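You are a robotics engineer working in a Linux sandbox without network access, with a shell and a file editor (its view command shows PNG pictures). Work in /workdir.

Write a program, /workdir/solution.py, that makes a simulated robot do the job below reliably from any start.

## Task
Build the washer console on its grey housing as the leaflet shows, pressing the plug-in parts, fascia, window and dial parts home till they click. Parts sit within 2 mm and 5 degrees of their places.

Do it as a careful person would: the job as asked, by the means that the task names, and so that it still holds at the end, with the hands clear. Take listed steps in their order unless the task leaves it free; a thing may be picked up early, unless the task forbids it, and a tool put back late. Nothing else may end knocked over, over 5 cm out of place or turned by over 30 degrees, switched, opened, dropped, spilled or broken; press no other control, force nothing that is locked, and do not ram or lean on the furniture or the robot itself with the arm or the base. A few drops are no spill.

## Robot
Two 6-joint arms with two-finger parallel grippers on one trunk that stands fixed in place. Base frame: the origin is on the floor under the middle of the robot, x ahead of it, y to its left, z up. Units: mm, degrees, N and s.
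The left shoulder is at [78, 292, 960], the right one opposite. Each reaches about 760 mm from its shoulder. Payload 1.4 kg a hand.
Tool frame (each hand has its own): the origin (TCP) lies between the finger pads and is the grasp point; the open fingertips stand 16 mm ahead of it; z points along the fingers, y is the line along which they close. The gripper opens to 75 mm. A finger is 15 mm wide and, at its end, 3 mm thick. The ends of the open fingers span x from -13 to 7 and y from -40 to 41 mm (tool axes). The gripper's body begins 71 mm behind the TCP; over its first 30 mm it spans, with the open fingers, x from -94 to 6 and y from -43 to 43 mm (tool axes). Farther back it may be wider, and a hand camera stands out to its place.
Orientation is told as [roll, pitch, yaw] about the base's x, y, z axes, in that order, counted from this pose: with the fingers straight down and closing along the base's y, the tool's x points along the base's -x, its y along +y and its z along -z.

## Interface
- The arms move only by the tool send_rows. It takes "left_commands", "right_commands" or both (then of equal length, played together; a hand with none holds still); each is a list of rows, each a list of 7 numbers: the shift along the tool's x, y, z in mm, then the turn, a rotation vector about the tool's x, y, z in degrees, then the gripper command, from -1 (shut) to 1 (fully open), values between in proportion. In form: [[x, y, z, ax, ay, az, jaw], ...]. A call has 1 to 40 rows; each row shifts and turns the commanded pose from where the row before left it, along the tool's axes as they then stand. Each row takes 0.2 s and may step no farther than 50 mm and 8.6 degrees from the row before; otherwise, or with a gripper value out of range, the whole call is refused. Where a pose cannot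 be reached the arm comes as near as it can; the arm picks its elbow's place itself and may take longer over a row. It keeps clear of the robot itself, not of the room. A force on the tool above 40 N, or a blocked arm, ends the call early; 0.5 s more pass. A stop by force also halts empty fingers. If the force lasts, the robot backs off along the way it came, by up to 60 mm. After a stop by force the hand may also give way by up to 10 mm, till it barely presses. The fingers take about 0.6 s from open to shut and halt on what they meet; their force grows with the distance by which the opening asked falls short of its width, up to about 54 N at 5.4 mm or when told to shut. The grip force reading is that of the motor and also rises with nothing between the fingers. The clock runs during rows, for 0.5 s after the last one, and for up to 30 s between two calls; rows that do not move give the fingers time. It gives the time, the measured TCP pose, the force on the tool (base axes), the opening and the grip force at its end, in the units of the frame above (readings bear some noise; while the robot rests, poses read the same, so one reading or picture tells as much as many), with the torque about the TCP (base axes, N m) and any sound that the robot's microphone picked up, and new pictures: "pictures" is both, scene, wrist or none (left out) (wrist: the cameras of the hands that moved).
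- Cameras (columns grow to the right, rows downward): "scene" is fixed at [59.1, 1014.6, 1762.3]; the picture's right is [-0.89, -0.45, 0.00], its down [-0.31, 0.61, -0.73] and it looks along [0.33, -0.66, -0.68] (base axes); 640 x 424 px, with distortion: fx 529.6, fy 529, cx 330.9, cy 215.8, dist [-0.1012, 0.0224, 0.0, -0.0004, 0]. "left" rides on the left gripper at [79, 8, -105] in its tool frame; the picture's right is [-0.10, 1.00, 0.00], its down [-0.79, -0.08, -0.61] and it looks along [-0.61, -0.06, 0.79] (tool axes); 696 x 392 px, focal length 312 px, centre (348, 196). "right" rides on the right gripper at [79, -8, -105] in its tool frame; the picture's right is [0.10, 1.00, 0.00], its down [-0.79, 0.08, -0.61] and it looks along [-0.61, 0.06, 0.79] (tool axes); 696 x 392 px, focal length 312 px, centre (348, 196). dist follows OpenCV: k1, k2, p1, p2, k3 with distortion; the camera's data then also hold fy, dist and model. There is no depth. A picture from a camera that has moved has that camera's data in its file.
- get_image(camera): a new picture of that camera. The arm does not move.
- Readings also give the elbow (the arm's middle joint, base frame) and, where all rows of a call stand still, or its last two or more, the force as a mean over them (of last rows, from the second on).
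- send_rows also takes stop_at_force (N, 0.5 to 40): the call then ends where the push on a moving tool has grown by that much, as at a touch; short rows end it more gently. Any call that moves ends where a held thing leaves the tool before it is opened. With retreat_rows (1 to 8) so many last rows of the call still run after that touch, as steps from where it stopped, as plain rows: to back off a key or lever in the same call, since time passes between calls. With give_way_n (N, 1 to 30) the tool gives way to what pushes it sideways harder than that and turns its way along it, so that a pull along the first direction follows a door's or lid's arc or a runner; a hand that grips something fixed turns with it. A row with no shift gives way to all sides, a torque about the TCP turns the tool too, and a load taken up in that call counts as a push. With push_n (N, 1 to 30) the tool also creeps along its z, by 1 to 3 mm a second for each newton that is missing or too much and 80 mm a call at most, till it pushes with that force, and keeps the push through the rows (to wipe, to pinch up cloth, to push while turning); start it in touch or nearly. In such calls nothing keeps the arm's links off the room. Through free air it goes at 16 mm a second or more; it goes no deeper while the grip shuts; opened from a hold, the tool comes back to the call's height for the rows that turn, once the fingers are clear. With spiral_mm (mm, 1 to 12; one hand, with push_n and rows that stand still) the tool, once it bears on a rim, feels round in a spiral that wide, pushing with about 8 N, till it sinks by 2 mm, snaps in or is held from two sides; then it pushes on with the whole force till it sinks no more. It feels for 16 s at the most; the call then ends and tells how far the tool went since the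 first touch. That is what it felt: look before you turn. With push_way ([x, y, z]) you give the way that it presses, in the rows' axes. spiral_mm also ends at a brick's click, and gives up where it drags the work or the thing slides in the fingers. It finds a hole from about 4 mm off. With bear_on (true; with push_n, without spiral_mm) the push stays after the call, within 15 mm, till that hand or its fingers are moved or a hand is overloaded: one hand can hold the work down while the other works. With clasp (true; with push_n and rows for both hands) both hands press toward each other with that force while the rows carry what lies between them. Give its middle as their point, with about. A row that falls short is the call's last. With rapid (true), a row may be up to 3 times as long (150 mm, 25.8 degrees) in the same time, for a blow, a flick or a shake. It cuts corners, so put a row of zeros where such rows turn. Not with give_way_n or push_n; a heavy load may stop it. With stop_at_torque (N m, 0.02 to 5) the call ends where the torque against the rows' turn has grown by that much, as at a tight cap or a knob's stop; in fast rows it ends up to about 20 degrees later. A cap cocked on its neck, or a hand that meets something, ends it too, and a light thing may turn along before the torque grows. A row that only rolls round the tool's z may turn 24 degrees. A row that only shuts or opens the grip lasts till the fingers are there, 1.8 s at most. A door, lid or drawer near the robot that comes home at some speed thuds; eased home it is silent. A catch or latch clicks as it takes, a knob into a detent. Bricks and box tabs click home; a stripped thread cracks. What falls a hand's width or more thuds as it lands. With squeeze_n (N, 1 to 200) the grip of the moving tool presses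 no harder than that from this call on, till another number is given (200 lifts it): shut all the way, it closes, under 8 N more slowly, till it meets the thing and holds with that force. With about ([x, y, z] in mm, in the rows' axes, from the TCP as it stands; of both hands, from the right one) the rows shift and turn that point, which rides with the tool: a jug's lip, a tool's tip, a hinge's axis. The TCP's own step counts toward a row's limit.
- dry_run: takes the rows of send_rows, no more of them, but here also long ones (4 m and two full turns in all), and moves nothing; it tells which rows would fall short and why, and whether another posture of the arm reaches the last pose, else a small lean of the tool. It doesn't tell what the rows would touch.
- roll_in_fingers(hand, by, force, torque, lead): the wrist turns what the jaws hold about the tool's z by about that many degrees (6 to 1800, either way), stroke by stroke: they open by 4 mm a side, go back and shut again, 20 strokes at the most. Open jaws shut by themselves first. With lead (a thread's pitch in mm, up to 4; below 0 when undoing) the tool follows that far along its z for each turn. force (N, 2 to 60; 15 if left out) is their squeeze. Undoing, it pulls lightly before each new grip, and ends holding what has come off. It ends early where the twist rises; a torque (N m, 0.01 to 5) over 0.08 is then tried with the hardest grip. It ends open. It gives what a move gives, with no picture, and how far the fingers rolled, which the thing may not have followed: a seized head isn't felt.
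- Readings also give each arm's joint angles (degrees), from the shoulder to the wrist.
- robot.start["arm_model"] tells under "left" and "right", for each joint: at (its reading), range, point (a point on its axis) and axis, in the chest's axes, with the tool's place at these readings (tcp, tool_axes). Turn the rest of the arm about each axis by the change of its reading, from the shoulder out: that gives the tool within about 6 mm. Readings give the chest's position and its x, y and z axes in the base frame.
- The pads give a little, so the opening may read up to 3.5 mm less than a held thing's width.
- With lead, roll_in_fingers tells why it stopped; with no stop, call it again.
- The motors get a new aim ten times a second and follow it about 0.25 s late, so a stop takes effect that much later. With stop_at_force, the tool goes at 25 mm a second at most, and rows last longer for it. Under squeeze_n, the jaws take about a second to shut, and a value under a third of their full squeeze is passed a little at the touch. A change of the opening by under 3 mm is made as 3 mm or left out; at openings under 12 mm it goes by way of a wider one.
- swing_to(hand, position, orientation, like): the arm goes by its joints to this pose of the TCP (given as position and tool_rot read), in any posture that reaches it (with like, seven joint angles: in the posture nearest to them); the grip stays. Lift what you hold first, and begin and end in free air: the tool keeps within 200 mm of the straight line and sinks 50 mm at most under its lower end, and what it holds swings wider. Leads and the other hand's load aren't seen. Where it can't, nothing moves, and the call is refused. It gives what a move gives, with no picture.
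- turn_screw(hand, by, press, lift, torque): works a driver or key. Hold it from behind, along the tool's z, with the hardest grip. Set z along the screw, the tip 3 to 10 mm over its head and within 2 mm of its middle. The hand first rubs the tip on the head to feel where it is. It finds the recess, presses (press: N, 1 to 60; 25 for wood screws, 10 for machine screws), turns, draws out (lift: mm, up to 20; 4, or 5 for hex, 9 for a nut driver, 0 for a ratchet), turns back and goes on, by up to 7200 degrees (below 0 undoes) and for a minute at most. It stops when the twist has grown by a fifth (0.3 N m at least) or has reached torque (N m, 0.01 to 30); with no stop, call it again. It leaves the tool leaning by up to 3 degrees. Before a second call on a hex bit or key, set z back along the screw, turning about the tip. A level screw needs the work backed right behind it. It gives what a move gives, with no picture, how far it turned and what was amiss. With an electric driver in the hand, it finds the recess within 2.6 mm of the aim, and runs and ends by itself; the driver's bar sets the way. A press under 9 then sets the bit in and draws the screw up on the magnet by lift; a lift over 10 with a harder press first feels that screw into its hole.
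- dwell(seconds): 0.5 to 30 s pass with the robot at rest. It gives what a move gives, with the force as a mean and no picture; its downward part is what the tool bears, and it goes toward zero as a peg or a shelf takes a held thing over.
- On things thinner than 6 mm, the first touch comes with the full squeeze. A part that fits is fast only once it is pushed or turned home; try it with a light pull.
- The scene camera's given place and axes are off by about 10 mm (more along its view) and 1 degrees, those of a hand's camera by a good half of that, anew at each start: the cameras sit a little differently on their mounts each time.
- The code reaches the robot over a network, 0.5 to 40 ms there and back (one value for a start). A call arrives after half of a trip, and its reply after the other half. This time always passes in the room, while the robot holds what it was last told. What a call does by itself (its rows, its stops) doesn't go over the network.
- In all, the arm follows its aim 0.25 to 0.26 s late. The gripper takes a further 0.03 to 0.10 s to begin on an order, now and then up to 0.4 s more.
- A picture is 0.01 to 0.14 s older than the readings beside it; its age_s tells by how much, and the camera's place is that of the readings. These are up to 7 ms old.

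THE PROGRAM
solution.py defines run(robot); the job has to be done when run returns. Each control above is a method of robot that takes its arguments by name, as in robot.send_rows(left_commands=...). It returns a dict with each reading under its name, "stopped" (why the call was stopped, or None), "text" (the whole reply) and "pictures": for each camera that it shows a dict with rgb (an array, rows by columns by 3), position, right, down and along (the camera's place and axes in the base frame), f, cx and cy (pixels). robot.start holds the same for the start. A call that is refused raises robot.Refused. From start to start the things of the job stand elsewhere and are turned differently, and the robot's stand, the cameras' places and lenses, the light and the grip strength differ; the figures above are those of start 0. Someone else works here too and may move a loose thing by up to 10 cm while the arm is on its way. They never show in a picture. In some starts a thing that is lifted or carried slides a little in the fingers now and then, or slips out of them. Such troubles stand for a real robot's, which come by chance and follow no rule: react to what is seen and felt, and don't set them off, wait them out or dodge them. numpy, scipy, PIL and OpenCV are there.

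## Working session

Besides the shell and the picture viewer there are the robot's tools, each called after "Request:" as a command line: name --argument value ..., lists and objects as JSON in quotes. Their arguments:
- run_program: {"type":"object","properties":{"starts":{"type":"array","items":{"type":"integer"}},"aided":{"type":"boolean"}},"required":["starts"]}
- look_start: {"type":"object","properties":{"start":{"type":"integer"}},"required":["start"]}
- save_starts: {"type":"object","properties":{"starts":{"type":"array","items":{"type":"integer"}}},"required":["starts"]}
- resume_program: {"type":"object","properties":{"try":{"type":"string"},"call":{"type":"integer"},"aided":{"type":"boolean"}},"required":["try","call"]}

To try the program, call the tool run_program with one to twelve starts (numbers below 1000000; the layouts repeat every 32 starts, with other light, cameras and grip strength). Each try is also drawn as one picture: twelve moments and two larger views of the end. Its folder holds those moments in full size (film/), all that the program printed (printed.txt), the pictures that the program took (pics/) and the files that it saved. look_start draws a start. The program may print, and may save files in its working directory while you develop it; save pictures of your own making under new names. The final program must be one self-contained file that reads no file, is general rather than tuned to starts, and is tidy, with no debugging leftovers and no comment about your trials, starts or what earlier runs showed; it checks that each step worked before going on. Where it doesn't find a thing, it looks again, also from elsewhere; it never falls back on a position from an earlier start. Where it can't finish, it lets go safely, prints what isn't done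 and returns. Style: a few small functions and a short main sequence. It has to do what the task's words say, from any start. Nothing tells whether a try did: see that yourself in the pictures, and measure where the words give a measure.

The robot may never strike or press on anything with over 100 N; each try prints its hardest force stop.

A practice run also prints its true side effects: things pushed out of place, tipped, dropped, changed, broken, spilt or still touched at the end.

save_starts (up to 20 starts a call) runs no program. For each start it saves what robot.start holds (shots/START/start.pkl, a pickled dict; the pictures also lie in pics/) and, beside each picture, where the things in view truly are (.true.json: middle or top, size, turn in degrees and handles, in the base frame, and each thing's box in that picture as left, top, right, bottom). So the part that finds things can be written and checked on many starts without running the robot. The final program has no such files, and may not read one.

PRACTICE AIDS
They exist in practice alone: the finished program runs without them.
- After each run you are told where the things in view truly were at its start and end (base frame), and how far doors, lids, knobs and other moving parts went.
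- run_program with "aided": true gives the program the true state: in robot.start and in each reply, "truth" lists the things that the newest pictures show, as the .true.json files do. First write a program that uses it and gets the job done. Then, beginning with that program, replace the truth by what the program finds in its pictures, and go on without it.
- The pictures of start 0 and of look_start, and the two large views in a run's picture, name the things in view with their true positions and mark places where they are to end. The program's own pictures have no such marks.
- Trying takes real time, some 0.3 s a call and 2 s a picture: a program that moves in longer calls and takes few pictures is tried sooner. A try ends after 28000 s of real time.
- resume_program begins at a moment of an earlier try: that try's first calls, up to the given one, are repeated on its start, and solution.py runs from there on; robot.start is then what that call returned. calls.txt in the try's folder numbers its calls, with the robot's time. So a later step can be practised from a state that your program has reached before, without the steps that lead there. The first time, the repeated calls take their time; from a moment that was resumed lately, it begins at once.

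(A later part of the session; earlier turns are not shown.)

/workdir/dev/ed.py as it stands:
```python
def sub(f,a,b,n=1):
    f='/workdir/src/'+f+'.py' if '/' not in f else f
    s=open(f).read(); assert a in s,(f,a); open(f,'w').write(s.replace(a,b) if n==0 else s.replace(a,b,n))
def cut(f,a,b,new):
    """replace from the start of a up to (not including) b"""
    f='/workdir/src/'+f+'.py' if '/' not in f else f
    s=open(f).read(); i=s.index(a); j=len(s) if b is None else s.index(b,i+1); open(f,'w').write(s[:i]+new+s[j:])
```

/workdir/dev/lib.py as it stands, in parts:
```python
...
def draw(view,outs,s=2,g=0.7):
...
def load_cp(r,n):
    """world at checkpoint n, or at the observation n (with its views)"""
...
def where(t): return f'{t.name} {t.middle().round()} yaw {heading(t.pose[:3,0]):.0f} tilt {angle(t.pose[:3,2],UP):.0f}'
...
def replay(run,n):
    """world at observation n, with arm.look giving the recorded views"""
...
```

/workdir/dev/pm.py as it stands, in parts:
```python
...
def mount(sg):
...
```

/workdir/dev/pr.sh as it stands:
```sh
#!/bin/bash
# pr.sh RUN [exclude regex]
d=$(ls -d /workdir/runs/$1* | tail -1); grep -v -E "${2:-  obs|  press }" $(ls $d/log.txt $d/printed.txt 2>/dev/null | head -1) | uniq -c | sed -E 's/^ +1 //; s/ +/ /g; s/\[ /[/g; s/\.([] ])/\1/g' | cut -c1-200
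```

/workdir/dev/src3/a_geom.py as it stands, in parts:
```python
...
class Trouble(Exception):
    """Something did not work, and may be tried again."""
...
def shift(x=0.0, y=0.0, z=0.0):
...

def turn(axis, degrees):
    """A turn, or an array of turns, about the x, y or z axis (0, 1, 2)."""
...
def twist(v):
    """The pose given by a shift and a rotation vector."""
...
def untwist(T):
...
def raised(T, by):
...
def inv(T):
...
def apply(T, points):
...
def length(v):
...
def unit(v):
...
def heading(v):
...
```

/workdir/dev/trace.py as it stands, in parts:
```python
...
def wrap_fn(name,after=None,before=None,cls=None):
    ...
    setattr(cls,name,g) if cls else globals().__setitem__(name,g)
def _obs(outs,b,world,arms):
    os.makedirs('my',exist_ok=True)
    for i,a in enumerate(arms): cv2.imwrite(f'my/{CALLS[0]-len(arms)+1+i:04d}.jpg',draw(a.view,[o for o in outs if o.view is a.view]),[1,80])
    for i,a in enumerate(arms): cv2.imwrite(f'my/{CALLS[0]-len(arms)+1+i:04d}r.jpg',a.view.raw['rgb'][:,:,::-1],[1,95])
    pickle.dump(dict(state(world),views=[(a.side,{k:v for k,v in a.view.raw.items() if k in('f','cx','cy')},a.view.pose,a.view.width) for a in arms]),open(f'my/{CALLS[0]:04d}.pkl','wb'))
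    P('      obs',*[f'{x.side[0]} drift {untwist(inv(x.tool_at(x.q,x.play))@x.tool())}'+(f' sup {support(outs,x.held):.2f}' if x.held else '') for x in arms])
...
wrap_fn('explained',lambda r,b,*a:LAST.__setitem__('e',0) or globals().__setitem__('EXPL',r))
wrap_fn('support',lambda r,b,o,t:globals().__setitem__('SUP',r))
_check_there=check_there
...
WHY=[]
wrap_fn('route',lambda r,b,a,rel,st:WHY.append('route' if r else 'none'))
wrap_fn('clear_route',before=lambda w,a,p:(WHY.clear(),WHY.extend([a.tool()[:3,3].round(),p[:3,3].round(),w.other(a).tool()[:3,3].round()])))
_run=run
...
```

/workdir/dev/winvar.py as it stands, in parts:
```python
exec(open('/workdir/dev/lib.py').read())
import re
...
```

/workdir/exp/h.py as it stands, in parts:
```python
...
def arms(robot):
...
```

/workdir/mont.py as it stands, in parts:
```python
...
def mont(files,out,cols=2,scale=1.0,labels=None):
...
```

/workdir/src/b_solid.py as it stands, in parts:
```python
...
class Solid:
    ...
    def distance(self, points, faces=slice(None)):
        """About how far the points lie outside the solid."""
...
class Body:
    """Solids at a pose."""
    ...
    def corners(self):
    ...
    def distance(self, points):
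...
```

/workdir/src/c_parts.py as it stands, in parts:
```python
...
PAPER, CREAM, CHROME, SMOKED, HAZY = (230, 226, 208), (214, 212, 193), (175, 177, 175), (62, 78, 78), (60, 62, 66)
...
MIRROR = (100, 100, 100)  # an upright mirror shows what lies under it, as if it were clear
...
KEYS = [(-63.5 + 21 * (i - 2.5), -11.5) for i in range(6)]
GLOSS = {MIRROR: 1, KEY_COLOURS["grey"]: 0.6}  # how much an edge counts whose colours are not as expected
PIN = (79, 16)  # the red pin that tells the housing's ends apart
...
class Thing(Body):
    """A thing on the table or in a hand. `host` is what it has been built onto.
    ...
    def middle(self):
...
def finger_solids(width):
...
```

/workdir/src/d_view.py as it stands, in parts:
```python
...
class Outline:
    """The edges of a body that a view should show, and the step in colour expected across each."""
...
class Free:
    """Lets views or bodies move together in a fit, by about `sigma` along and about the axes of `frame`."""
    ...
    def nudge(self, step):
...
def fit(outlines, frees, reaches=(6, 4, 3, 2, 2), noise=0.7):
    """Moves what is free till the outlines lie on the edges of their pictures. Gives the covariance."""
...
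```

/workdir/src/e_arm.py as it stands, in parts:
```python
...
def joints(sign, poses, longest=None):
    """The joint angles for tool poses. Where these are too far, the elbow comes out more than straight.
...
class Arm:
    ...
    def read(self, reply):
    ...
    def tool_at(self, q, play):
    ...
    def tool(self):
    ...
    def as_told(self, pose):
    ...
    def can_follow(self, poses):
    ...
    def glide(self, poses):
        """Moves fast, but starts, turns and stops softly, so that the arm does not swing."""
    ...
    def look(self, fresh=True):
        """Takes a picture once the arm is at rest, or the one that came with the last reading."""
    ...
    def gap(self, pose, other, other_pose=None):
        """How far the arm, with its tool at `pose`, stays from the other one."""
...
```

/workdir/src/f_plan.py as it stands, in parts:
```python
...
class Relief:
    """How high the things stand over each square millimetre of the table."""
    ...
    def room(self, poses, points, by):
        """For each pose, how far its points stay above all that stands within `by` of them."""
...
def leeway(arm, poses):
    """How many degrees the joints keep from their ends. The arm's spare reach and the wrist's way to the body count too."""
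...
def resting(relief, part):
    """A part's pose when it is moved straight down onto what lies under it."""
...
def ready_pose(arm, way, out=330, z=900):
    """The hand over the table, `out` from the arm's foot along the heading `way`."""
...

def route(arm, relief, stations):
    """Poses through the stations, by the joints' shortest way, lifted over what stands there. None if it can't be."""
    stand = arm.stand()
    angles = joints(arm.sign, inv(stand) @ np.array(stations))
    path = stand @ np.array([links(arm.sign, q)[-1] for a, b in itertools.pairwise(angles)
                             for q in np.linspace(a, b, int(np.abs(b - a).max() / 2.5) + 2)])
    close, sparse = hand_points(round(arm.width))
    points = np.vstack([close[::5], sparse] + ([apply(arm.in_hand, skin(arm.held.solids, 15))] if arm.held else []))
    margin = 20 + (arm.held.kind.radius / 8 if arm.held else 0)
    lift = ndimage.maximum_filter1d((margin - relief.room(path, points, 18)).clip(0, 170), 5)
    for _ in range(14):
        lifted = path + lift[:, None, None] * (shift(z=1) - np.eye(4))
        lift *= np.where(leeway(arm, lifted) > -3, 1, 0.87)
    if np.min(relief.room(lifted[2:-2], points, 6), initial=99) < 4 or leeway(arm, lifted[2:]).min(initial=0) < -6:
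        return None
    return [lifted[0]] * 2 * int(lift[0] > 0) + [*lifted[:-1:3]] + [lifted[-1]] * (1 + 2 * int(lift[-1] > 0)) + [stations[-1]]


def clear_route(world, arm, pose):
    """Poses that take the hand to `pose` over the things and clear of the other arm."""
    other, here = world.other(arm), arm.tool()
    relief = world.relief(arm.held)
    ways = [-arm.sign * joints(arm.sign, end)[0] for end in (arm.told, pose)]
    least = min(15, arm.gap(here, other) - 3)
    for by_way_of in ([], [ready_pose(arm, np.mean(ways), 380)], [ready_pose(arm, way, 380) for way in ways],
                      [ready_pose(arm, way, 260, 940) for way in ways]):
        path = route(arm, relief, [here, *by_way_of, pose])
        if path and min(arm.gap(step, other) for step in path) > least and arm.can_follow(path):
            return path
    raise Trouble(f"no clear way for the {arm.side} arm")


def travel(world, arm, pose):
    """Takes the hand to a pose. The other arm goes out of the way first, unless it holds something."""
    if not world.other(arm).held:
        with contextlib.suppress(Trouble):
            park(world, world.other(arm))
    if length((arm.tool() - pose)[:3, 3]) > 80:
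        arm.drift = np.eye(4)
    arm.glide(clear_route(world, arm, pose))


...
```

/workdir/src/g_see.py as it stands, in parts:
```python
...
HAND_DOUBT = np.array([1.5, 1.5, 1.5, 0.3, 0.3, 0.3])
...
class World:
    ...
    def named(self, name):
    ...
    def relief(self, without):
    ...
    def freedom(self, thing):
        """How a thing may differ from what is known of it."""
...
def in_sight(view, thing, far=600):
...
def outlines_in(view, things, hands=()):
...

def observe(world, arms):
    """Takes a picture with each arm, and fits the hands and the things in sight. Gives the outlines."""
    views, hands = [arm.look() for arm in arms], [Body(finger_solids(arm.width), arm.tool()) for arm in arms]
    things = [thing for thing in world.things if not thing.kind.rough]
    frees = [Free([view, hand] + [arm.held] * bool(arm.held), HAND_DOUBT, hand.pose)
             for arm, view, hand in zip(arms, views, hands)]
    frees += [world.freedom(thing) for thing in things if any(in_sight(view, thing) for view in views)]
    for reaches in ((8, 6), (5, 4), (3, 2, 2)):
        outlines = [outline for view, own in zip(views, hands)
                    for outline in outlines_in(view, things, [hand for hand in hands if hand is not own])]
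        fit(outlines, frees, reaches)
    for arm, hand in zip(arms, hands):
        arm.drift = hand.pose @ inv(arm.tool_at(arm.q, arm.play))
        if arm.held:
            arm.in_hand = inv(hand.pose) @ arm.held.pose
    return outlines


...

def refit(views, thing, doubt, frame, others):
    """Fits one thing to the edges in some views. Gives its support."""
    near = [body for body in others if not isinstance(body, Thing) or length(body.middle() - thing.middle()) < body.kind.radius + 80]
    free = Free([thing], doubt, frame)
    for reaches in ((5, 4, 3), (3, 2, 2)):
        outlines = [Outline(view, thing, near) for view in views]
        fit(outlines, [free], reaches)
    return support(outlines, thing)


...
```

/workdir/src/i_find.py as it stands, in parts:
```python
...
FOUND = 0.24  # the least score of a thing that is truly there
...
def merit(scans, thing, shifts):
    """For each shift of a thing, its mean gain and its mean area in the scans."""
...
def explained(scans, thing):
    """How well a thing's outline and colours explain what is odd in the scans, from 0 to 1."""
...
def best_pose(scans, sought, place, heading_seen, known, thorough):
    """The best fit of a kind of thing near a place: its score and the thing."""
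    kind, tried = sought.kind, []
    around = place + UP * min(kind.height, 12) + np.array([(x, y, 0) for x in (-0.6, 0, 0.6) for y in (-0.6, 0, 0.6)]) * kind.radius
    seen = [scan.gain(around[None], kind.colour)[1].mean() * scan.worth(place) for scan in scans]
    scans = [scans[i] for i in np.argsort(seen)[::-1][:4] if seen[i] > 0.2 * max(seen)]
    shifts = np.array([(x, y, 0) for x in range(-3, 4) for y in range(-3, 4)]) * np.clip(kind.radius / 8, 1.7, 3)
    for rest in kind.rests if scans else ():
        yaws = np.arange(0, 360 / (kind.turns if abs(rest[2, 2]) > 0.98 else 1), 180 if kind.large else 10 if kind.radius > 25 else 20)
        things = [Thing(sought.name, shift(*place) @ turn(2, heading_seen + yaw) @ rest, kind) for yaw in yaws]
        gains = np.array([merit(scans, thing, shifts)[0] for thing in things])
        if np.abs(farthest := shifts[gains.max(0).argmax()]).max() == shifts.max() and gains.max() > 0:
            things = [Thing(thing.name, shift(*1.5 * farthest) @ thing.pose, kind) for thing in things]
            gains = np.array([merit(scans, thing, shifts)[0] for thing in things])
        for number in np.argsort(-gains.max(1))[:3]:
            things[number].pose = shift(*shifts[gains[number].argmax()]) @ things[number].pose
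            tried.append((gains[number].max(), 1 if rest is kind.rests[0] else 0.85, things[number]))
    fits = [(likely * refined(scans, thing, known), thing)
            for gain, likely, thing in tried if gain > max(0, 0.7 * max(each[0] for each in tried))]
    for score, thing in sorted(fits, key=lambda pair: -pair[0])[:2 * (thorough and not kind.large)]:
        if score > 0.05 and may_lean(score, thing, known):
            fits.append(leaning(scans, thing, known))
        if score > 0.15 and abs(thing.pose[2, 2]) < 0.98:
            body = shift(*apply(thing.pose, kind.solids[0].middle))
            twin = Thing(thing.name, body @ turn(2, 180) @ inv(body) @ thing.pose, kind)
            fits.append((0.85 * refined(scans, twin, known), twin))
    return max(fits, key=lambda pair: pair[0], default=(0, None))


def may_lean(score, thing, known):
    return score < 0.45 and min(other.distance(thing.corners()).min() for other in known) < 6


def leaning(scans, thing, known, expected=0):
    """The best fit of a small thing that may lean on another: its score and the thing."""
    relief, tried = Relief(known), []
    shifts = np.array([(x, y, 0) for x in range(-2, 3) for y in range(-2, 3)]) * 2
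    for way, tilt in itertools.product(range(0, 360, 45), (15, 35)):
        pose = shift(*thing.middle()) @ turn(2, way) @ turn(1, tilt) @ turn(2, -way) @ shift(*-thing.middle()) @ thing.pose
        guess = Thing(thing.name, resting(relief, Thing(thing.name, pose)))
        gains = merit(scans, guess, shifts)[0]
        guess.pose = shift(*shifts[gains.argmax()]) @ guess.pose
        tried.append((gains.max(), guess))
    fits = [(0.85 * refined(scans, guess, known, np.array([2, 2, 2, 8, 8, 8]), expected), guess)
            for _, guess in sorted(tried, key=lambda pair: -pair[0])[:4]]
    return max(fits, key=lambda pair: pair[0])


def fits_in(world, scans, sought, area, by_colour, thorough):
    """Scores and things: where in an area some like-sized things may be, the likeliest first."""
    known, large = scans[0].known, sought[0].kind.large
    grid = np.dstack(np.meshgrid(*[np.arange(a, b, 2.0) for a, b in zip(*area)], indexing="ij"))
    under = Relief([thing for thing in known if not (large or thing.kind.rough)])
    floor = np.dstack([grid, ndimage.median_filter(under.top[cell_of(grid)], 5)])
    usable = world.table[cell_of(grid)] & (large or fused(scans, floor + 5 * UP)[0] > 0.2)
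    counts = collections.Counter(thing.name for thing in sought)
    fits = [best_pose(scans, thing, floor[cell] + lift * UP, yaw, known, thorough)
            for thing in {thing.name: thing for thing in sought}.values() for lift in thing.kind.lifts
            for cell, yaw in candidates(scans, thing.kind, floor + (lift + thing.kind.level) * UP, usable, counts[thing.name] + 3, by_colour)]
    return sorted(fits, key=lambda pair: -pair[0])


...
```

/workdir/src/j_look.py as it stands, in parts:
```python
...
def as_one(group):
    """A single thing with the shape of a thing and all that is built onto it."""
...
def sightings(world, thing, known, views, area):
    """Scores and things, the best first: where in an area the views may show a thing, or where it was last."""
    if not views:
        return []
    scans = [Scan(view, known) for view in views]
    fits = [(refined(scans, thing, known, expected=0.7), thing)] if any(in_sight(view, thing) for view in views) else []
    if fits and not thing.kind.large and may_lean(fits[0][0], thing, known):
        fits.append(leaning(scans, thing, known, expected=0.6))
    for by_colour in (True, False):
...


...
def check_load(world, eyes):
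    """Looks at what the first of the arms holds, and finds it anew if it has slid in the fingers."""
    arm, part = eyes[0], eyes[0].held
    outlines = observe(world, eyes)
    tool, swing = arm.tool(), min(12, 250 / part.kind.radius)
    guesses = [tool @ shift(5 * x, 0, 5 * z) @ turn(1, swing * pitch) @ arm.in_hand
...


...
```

```bash
cd /workdir; export OMP_NUM_THREADS=1; cat > /tmp/e.py <<'EOF'
exec(open('/workdir/dev/ed.py').read())
sub('c_parts','GLOSS = {MIRROR: 1, KEY','GLOSS = {MIRROR: 1, HAZY: 0.6, KEY')
cut('g_see','def observe(','def refit(','''def observe(world, arms, depths=(0,)):
    """Takes a picture with each arm, and fits the hands and the things in sight. Gives the outlines.

    A camera tells distance poorly, so the fit may set out from several `depths` along the first one's line of sight.
    """
    views, hands = [arm.look() for arm in arms], [Body(finger_solids(arm.width), arm.tool()) for arm in arms]
    things = [thing for thing in world.things if not thing.kind.rough]
    before, fits = {body: body.pose for body in views + hands + things}, []
    for depth in depths:
        set_poses(before)
        frees = [Free([view, hand] + [arm.held] * bool(arm.held), HAND_DOUBT, hand.pose)
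                 for arm, view, hand in zip(arms, views, hands)]
        frees += [world.freedom(thing) for thing in things if any(in_sight(view, thing) for view in views)]
        frees[0].nudge(np.r_[-depth * unit(arms[0].mount[:3, 3]), 0, 0, 0])
        for reaches in ((8, 6), (5, 4), (3, 2, 2)):
            outlines = [outline for view, own in zip(views, hands)
                        for outline in outlines_in(view, things, [hand for hand in hands if hand is not own])]
            fit(outlines, frees, reaches)
        fits.append((support(outlines) - 0.005 * bool(depth), {body: body.pose for body in before}, outlines))
    _, poses, outlines = max(fits, key=lambda each: each[0])
    set_poses(poses)
    for arm, hand in zip(arms, hands):
        arm.drift = hand.pose @ inv(arm.tool_at(arm.q, arm.play))
        if arm.held:
            arm.in_hand = inv(hand.pose) @ arm.held.pose
    return outlines


def set_poses(poses):
    for body, pose in poses.items():
        body.pose = pose


def support(outlines, thing=None):
    """How well the pictures bear out that a thing, or all in sight, is where it is thought to be, from 0 to 1."""
    own = [outline for outline in outlines if thing in (None, outline.body)]
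    return sum(outline.support() * len(outline.local) for outline in own) / (4 + sum(len(o.local) for o in own))


''')
sub('j_look','''    arm, part = eyes[0], eyes[0].held
    outlines = observe(world, eyes)
''','''    arm, part = eyes[0], eyes[0].held
    outlines = observe(world, eyes, (0, -4, 4) if eyes[1:] else (0,))
''')
sub('/workdir/dev/trace.py','def _obs(outs,b,world,arms):','def _obs(outs,b,world,arms,*x):')
sub('/workdir/dev/trace.py',"lambda r,b,o,t:globals().__setitem__('SUP',r)","lambda r,b,o,t=None:t and globals().__setitem__('SUP',r)")
EOF
python3 /tmp/e.py; cat > /tmp/t.py <<'EOF'
exec(open('/workdir/dev/lib.py').read())
for n in (1214,1224):
    w,eyes=replay('053_start114',n); a=eyes[0]; b=a.held.pose; t0=time.time(); o=observe(w,eyes,(0,-4,4)); print(untwist(inv(b)@a.held.pose),time.time()-t0)
w,eyes=replay('053_start114',1293); a,l=eyes
def put(arm,pose):
    arm.told=arm.aim=arm.as_told(pose); arm.q=joints(arm.sign,arm.told)
    if arm.held: arm.held.pose=pose@arm.in_hand
for up in (0,10,20,30,40,60):
    w,eyes=replay('053_start114',1293); a,l=eyes; put(a,raised(a.tool(),up)); here=l.tool(); pose=ready_pose(l,50,280,920); relief=w.relief(None)
    ways = [-l.sign * joints(l.sign, end)[0] for end in (l.told, pose)]; out=[]
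    for by in ([], [ready_pose(l, np.mean(ways), 380)], [ready_pose(l, way, 380) for way in ways],[ready_pose(l, way, 260, 940) for way in ways]):
        path=route(l,relief,[here,*by,pose]); out.append(path and np.array([l.gap(s,a) for s in path])[:9])
    print(up,a.tool()[:3,3],l.gap(here,a),out)
EOF
python3 /tmp/t.py
```

```text
[ 0.07 -0.03 -0.   -0.02 -0.22 -0.02] 2.6570355892181396
[ 0.01 -0.03  0.01  0.01 -0.02 -0.02] 2.663905620574951
0 [ 450.63 -246.66  798.82] 28.822897253967454 [array([ 28.82, -28.24, -37.31,  12.91,  76.57, 141.36, 204.59, 265.2 , 322.63]), array([ 28.82, -27.17, -35.6 ,  13.14,  75.05, 137.75, 198.45, 256.07, 310.06]), None, None]
10 [ 450.63 -246.66  808.82] 27.747680249832 [array([ 27.75, -32.89, -43.35,   9.17,  73.93, 139.26, 202.8 , 263.62, 321.18]), array([ 27.75, -31.3 , -40.58,  10.05,  72.84, 135.94, 196.84, 254.56, 308.58]), None, None]
20 [ 450.63 -246.66  818.82] 27.276151603372625 [array([ 27.28, -36.38, -48.26,   6.2 ,  71.82, 137.56, 201.33, 262.3 , 319.96]), array([ 27.28, -34.24, -44.3 ,   7.77,  71.17, 134.54, 195.55, 253.31, 307.33]), None, None]
30 [ 450.63 -246.66  828.82] 26.52556471696832 [array([ 26.53, -38.54, -51.74,   4.08,  70.25, 136.26, 200.18, 261.24, 318.97]), array([ 26.53, -35.86, -46.53,   6.33,  70.06, 133.54, 194.59, 252.34, 306.33]), None, None]
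40 [ 450.63 -246.66  838.82] 26.533146811283075 [array([ 26.53, -39.23, -53.47,   2.84,  69.25, 135.37, 199.35, 260.46, 318.22]), array([ 26.53, -36.04, -47.1 ,   5.79,  69.52, 132.97, 193.96, 251.65, 305.56]), None, None]
60 [ 450.63 -246.66  858.82] 27.388701120897736 [array([ 27.39, -36.14, -51.23,   3.14,  68.96, 134.83, 198.69, 259.71, 317.42]), array([ 27.39, -32.17, -43.19,   7.4 ,  70.15, 133.07, 193.71, 251.11, 304.77]), None, None]
```

```bash
cd /workdir; export OMP_NUM_THREADS=1; cat > /tmp/e.py <<'EOF'
exec(open('/workdir/dev/ed.py').read())
sub('g_see','''        frees[0].nudge(np.r_[-depth * unit(arms[0].mount[:3, 3]), 0, 0, 0])
''','''        for body in frees[0].owners:
            body.pose = shift(*depth * unit((before[hands[0]] - before[views[0]])[:3, 3])) @ body.pose
''')
EOF
python3 /tmp/e.py; cat > /tmp/t.py <<'EOF'
exec(open('/workdir/dev/lib.py').read())
for n in (1214,1224):
    w,eyes=replay('053_start114',n); a=eyes[0]; b=a.held.pose; t0=time.time(); o=observe(w,eyes,(0,-4,4)); print(untwist(inv(b)@a.held.pose),time.time()-t0)
w,eyes=replay('053_start114',1214); a,l=eyes
here=l.tool(); pose=ready_pose(l,50,280,920); relief=w.relief(None)
print(l.q,l.tool(),a.q)
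for here,pose in((pose,here),(here,pose)):
    ways = [-l.sign * joints(l.sign, end)[0] for end in (here, pose)]
    for by in ([], [ready_pose(l, np.mean(ways), 380)], [ready_pose(l, way, 380) for way in ways],[ready_pose(l, way, 260, 940) for way in ways]):
        path=route(l,relief,[here,*by,pose]); print([leeway(l,b[None]) for b in by], path and np.array([l.gap(s,a) for s in path]).round())
EOF
python3 /tmp/t.py; dev/pr.sh 053_start114 XXX | awk '$1>1205 && $1<1214' | cut -c1-200; sed -n 1207,1214p runs/053_start114/calls.txt
```

```text
[-0.39  1.82 -2.73  1.32  0.15  0.02] 2.2374863624572754
[-0.7   1.83 -2.38  1.14 -0.26 -0.11] 2.333524465560913
[66.98 48.14 68.37 20.82 96.89 12.66] [[  -0.45    0.81    0.38  312.34]
 [   0.62    0.59   -0.52 -230.67]
 [  -0.65    0.01   -0.76  862.34]
 [   0.      0.      0.      1.  ]] [ 1.61 35.58 94.85 49.11 88.72 74.02]
[] [505. 503. 501. 499. 497. 466. 420. 370. 316. 258. 197. 133.  68.   2. -52. -36.  29.  29.]
[array([23.4])] [505. 503. 501. 499. 497. 455. 408. 359. 306. 270. 214. 153.  90.  26. -33. -48.   7.  29.  29.]
[array([22.51]), array([-4.36])] [505. 505. 505. 505. 505. 503. 501. 499. 496. 465. 413. 360. 306. 253. 200. 151. 107.  76.  64.  76. 106.  93.  74.  58.  45.  36.  30.  29.  29.]
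[array([14.97]), array([-20.33])] None
[] [ 29. -36. -52.   2.  68. 133. 197. 258. 316. 370. 420. 466. 497. 499. 501. 503. 505. 505.]
[array([23.4])] [ 29. -34. -47.   5.  69. 132. 194. 252. 306. 341. 392. 440. 483. 498. 501. 503. 505. 505. 505.]
[array([-4.36]), array([22.51])] [ 29.  34.  42.  53.  68.  86. 106.  84.  66.  70.  95. 135. 183. 235. 288. 342. 395. 448. 493. 498. 501. 503. 504. 505. 505. 505. 505. 505. 505.]
[array([-20.33]), array([14.97])] None
1207 obs r drift [-0.6 1.7 3.2 -0.4 -0.3 -0.2] sup 0.70
1207 taken w 44.30 in hand [0.3 0.1 -0.6 1 -0.1 0.2]
1212 watcher [-206.3 122.5 121.1]
1207 2752.7 s send_rows
1208 2753.9 s dry_run
1209 2759.4 s send_rows
1210 2760.1 s dry_run
1211 2766.0 s send_rows
1212 2771.7 s send_rows
1213 2772.5 s send_rows
1214 2773.2 s send_rows
```

```bash
cd /workdir; export OMP_NUM_THREADS=1; cat > /tmp/e.py <<'EOF'
exec(open('/workdir/dev/ed.py').read())
sub('f_plan','def route(arm, relief, stations):','def route(arm, relief, stations, slack):')
sub('f_plan','''    if np.min(relief.room(lifted[2:-2], points, 6), initial=99) < 4 or leeway(arm, lifted[2:]).min(initial=0) < -6:''',
'''    if np.min(relief.room(lifted[2:-2], points, 6 - slack // 2), initial=99) < 4 or leeway(arm, lifted[2:]).min(initial=0) < -6 - slack:''')
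cut('f_plan','def clear_route(','def travel(','''def clear_route(world, arm, pose, slacks=(0,)):
    """Poses that take the hand to `pose` over the things and clear of the other arm. Slack lessens the margins."""
    other, here, relief = world.other(arm), arm.tool(), world.relief(arm.held)
    ways = [-arm.sign * joints(arm.sign, end)[0] for end in (arm.told, pose)]
    detours = [[], [ready_pose(arm, np.mean(ways), 380)]]
    detours += [[ready_pose(arm, way, out, z) for way in ways] for out, z in ((380, 900), (260, 940), (450, 940))]
    for slack, by_way_of in itertools.product(slacks, detours):
        path, least = route(arm, relief, [here, *by_way_of, pose], slack), min(15, arm.gap(here, other) - 3) - 3 * slack
        if path and min(arm.gap(step, other) for step in path) > least and arm.can_follow(path):
            return path
    raise Trouble(f"no clear way for the {arm.side} arm")


''')
sub('f_plan','''        arm.drift = np.eye(4)
    arm.glide(clear_route(world, arm, pose))
''','''        arm.drift = np.eye(4)
    arm.glide(clear_route(world, arm, pose, (0, 6) if arm.held else (0,)))
''')
sub('f_plan','''        arm.glide(clear_route(world, arm, pose))
''','''        arm.glide(clear_route(world, arm, pose, (0, 6)))
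''')
sub('/workdir/dev/trace.py',"lambda r,b,a,rel,st:WHY","lambda r,b,a,rel,*st:WHY")
sub('/workdir/dev/trace.py',"wrap_fn('clear_route',before=lambda w,a,p:","wrap_fn('clear_route',before=lambda w,a,p,*x:")
cut('i_find','def may_lean(','def fits_in(','''def may_lean(score, thing, known):
    poor = score < (FOUND + 0.1 if thing.kind.large else 0.45)
    return poor and bool(thing.kind.grips) and min(other.distance(apply(thing.pose, thing.kind.surface)).min() for other in known) < 6


def leaning(scans, thing, known, expected=0):
    """The best fit of a part that may lean on another thing: its score and the part."""
    relief, tried, large = Relief(known), [], thing.kind.large
    shifts = np.array([(x, y, 0) for x in range(-2, 3) for y in range(-2, 3)]) * (4 if large else 2)
    frame = shift(*thing.middle()) @ turn(2, heading(thing.pose[:3, 0]))
    steepness = np.minimum(45 / np.ptp(apply(inv(frame), thing.corners()), axis=0)[[1, 0, 2]], 1)
    tilts = [apply(turn(2, way), (tilt, 0, 0)) * steepness for way in range(0, 360, 45) for tilt in (15, 35, 60)[:2 + large]]
    for tilt in tilts + [np.zeros(3)] * large:
        guess = Thing(thing.name, resting(relief, Thing(thing.name, frame @ twist(np.r_[0, 0, 0, tilt]) @ inv(frame) @ thing.pose)))
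        gains = merit(scans, guess, shifts)[0]
        guess.pose = shift(*shifts[gains.argmax()]) @ guess.pose
        tried.append((gains.max(), guess))
    fits = [(0.85 * refined(scans, guess, known, np.array([2, 2, 2, 8, 8, 8]) * (1 + large), expected), guess)
            for _, guess in sorted(tried, key=lambda pair: -pair[0])[:4]]
    return max(fits, key=lambda pair: pair[0])


''')
sub('i_find','''[:2 * (thorough and not kind.large)]:
        if score > 0.05 and may_lean(score, thing, known):''','''[:thorough * (2 - kind.large)]:
        if score > 0.02 and may_lean(score, thing, known):''')
sub('j_look','if fits and not thing.kind.large and may_lean(','if fits and may_lean(')
EOF
python3 /tmp/e.py; cat > dev/refind.py <<'EOF'
# refind.py RUN NAME reach call call ... : sightings from recorded views
exec(open('/workdir/dev/lib.py').read())
run,name,reach=sys.argv[1],sys.argv[2],int(sys.argv[3]); views=[]
for n in sys.argv[4:]:
    w=load_cp(run,int(n.rstrip('v'))); views.append(w.view)
t=min([t for t in w.named(name) if not t.host],key=lambda t:min(length(t.middle()-v.pose[:3,3]) for v in views)); known=[x for x in w.things if x is not t]
print(where(t))
if sys.argv[-1].endswith('v'):
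    _r=refined
    def refined(s,t,*a,**k):
        r=_r(s,t,*a,**k); print('   ',round(r,2),where(t),round(explained(s,t),2)); return r
t0=time.time(); f=sightings(w,as_one([t]),known,views,t.middle()[:2]+np.array([[-1],[1]])*(reach+t.kind.radius)); print([(round(float(s),2),where(x)) for s,x in f],time.time()-t0)
if f: mont([draw(v,[Outline(v,f[0][1],known)],1) for v in views],'/workdir/v/a.png',2,1,sys.argv[4:])
EOF
python3 dev/refind.py 053_start113 "key frame" 30 198 202 205v; python3 dev/refind.py 053_start113 "key frame" 160 198 202 205 208 211 214v
```

```text
key frame [522. 312. 761.] yaw 110 tilt 0
    0.03 key frame [522. 310. 760.] yaw 111 tilt 1 0.0
key frame [527. 316. 762.] yaw 109 tilt 1
    0.04 key frame [528. 316. 764.] yaw 109 tilt 1 0.0Traceback (most recent call last):
  File "/workdir/dev/refind.py", line 12, in <module>
    t0=time.time(); f=sightings(w,as_one([t]),known,views,t.middle()[:2]+np.array([[-1],[1]])*(reach+t.kind.radius)); print([(round(float(s),2),where(x)) for s,x in f],time.time()-t0)
                      ~~~~~~~~~^^^^^^^^^^^^^^^^^^^^^^^^^^^^^^^^^^^^^^^^^^^^^^^^^^^^^^^^^^^^^^^^^^^^^^^^^^^^^^^^^^^^^
  File "/workdir/src/j_look.py", line 96, in sightings
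    fits.append(leaning(scans, thing, known, expected=0.6))
                ~~~~~~~^^^^^^^^^^^^^^^^^^^^^^^^^^^^^^^^^^^
  File "/workdir/src/i_find.py", line 162, in leaning
    for tilt in tilts + [np.zeros(3)] * large:
                        ~~~~~~~~~~~~~~^~~~~~~
TypeError: can't multiply sequence by non-int of type 'numpy.bool'
Traceback (most recent call last):
  File "/workdir/dev/refind.py", line 12, in <module>
    t0=time.time(); f=sightings(w,as_one([t]),known,views,t.middle()[:2]+np.array([[-1],[1]])*(reach+t.kind.radius)); print([(round(float(s),2),where(x)) for s,x in f],time.time()-t0)
                      ~~~~~~~~~^^^^^^^^^^^^^^^^^^^^^^^^^^^^^^^^^^^^^^^^^^^^^^^^^^^^^^^^^^^^^^^^^^^^^^^^^^^^^^^^^^^^^
  File "/workdir/src/j_look.py", line 96, in sightings
    fits.append(leaning(scans, thing, known, expected=0.6))
                ~~~~~~~^^^^^^^^^^^^^^^^^^^^^^^^^^^^^^^^^^^
  File "/workdir/src/i_find.py", line 162, in leaning
    for tilt in tilts + [np.zeros(3)] * large:
                        ~~~~~~~~~~~~~~^~~~~~~
TypeError: can't multiply sequence by non-int of type 'numpy.bool'
```

```bash
cd /workdir; ls; wc -l src/*; cat dev/build.sh; ls runs | tail -20
```

```text
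__pycache__
dev
exp
geo.py
k1.py
k2.py
lst.py
mont.py
pics
rot.py
runs
shots
solution.py
src
start0
tri.py
v
zoom.py
    90 src/a_geom.py
   157 src/b_solid.py
   207 src/c_parts.py
   220 src/d_view.py
   231 src/e_arm.py
   336 src/f_plan.py
   116 src/g_see.py
    85 src/h_calib.py
   235 src/i_find.py
   154 src/j_look.py
   306 src/k_work.py
  2137 total
#!/bin/bash
# build.sh            final program;  build.sh t   with tracing;  build.sh t CHECKPOINT [steps]  resume
cd /workdir; cat src/[a-z]_*.py > solution.py
[ -n "$1" ] && cat dev/trace.py >> solution.py
[ -n "$2" ] && echo "RESUME='$(realpath $2)'; UPTO=${3:-99}" >> solution.py
python3 -c "import ast;ast.parse(open('solution.py').read())"; wc -l solution.py
047_start104
047_start105
047_start106
047_start107
048_start105
049_start105
050_start108
050_start109
050_start110
050_start111
051_start26
051_start4
051_start5
052_start26
052_start4
052_start5
053_start112
053_start113
053_start114
053_start115
```

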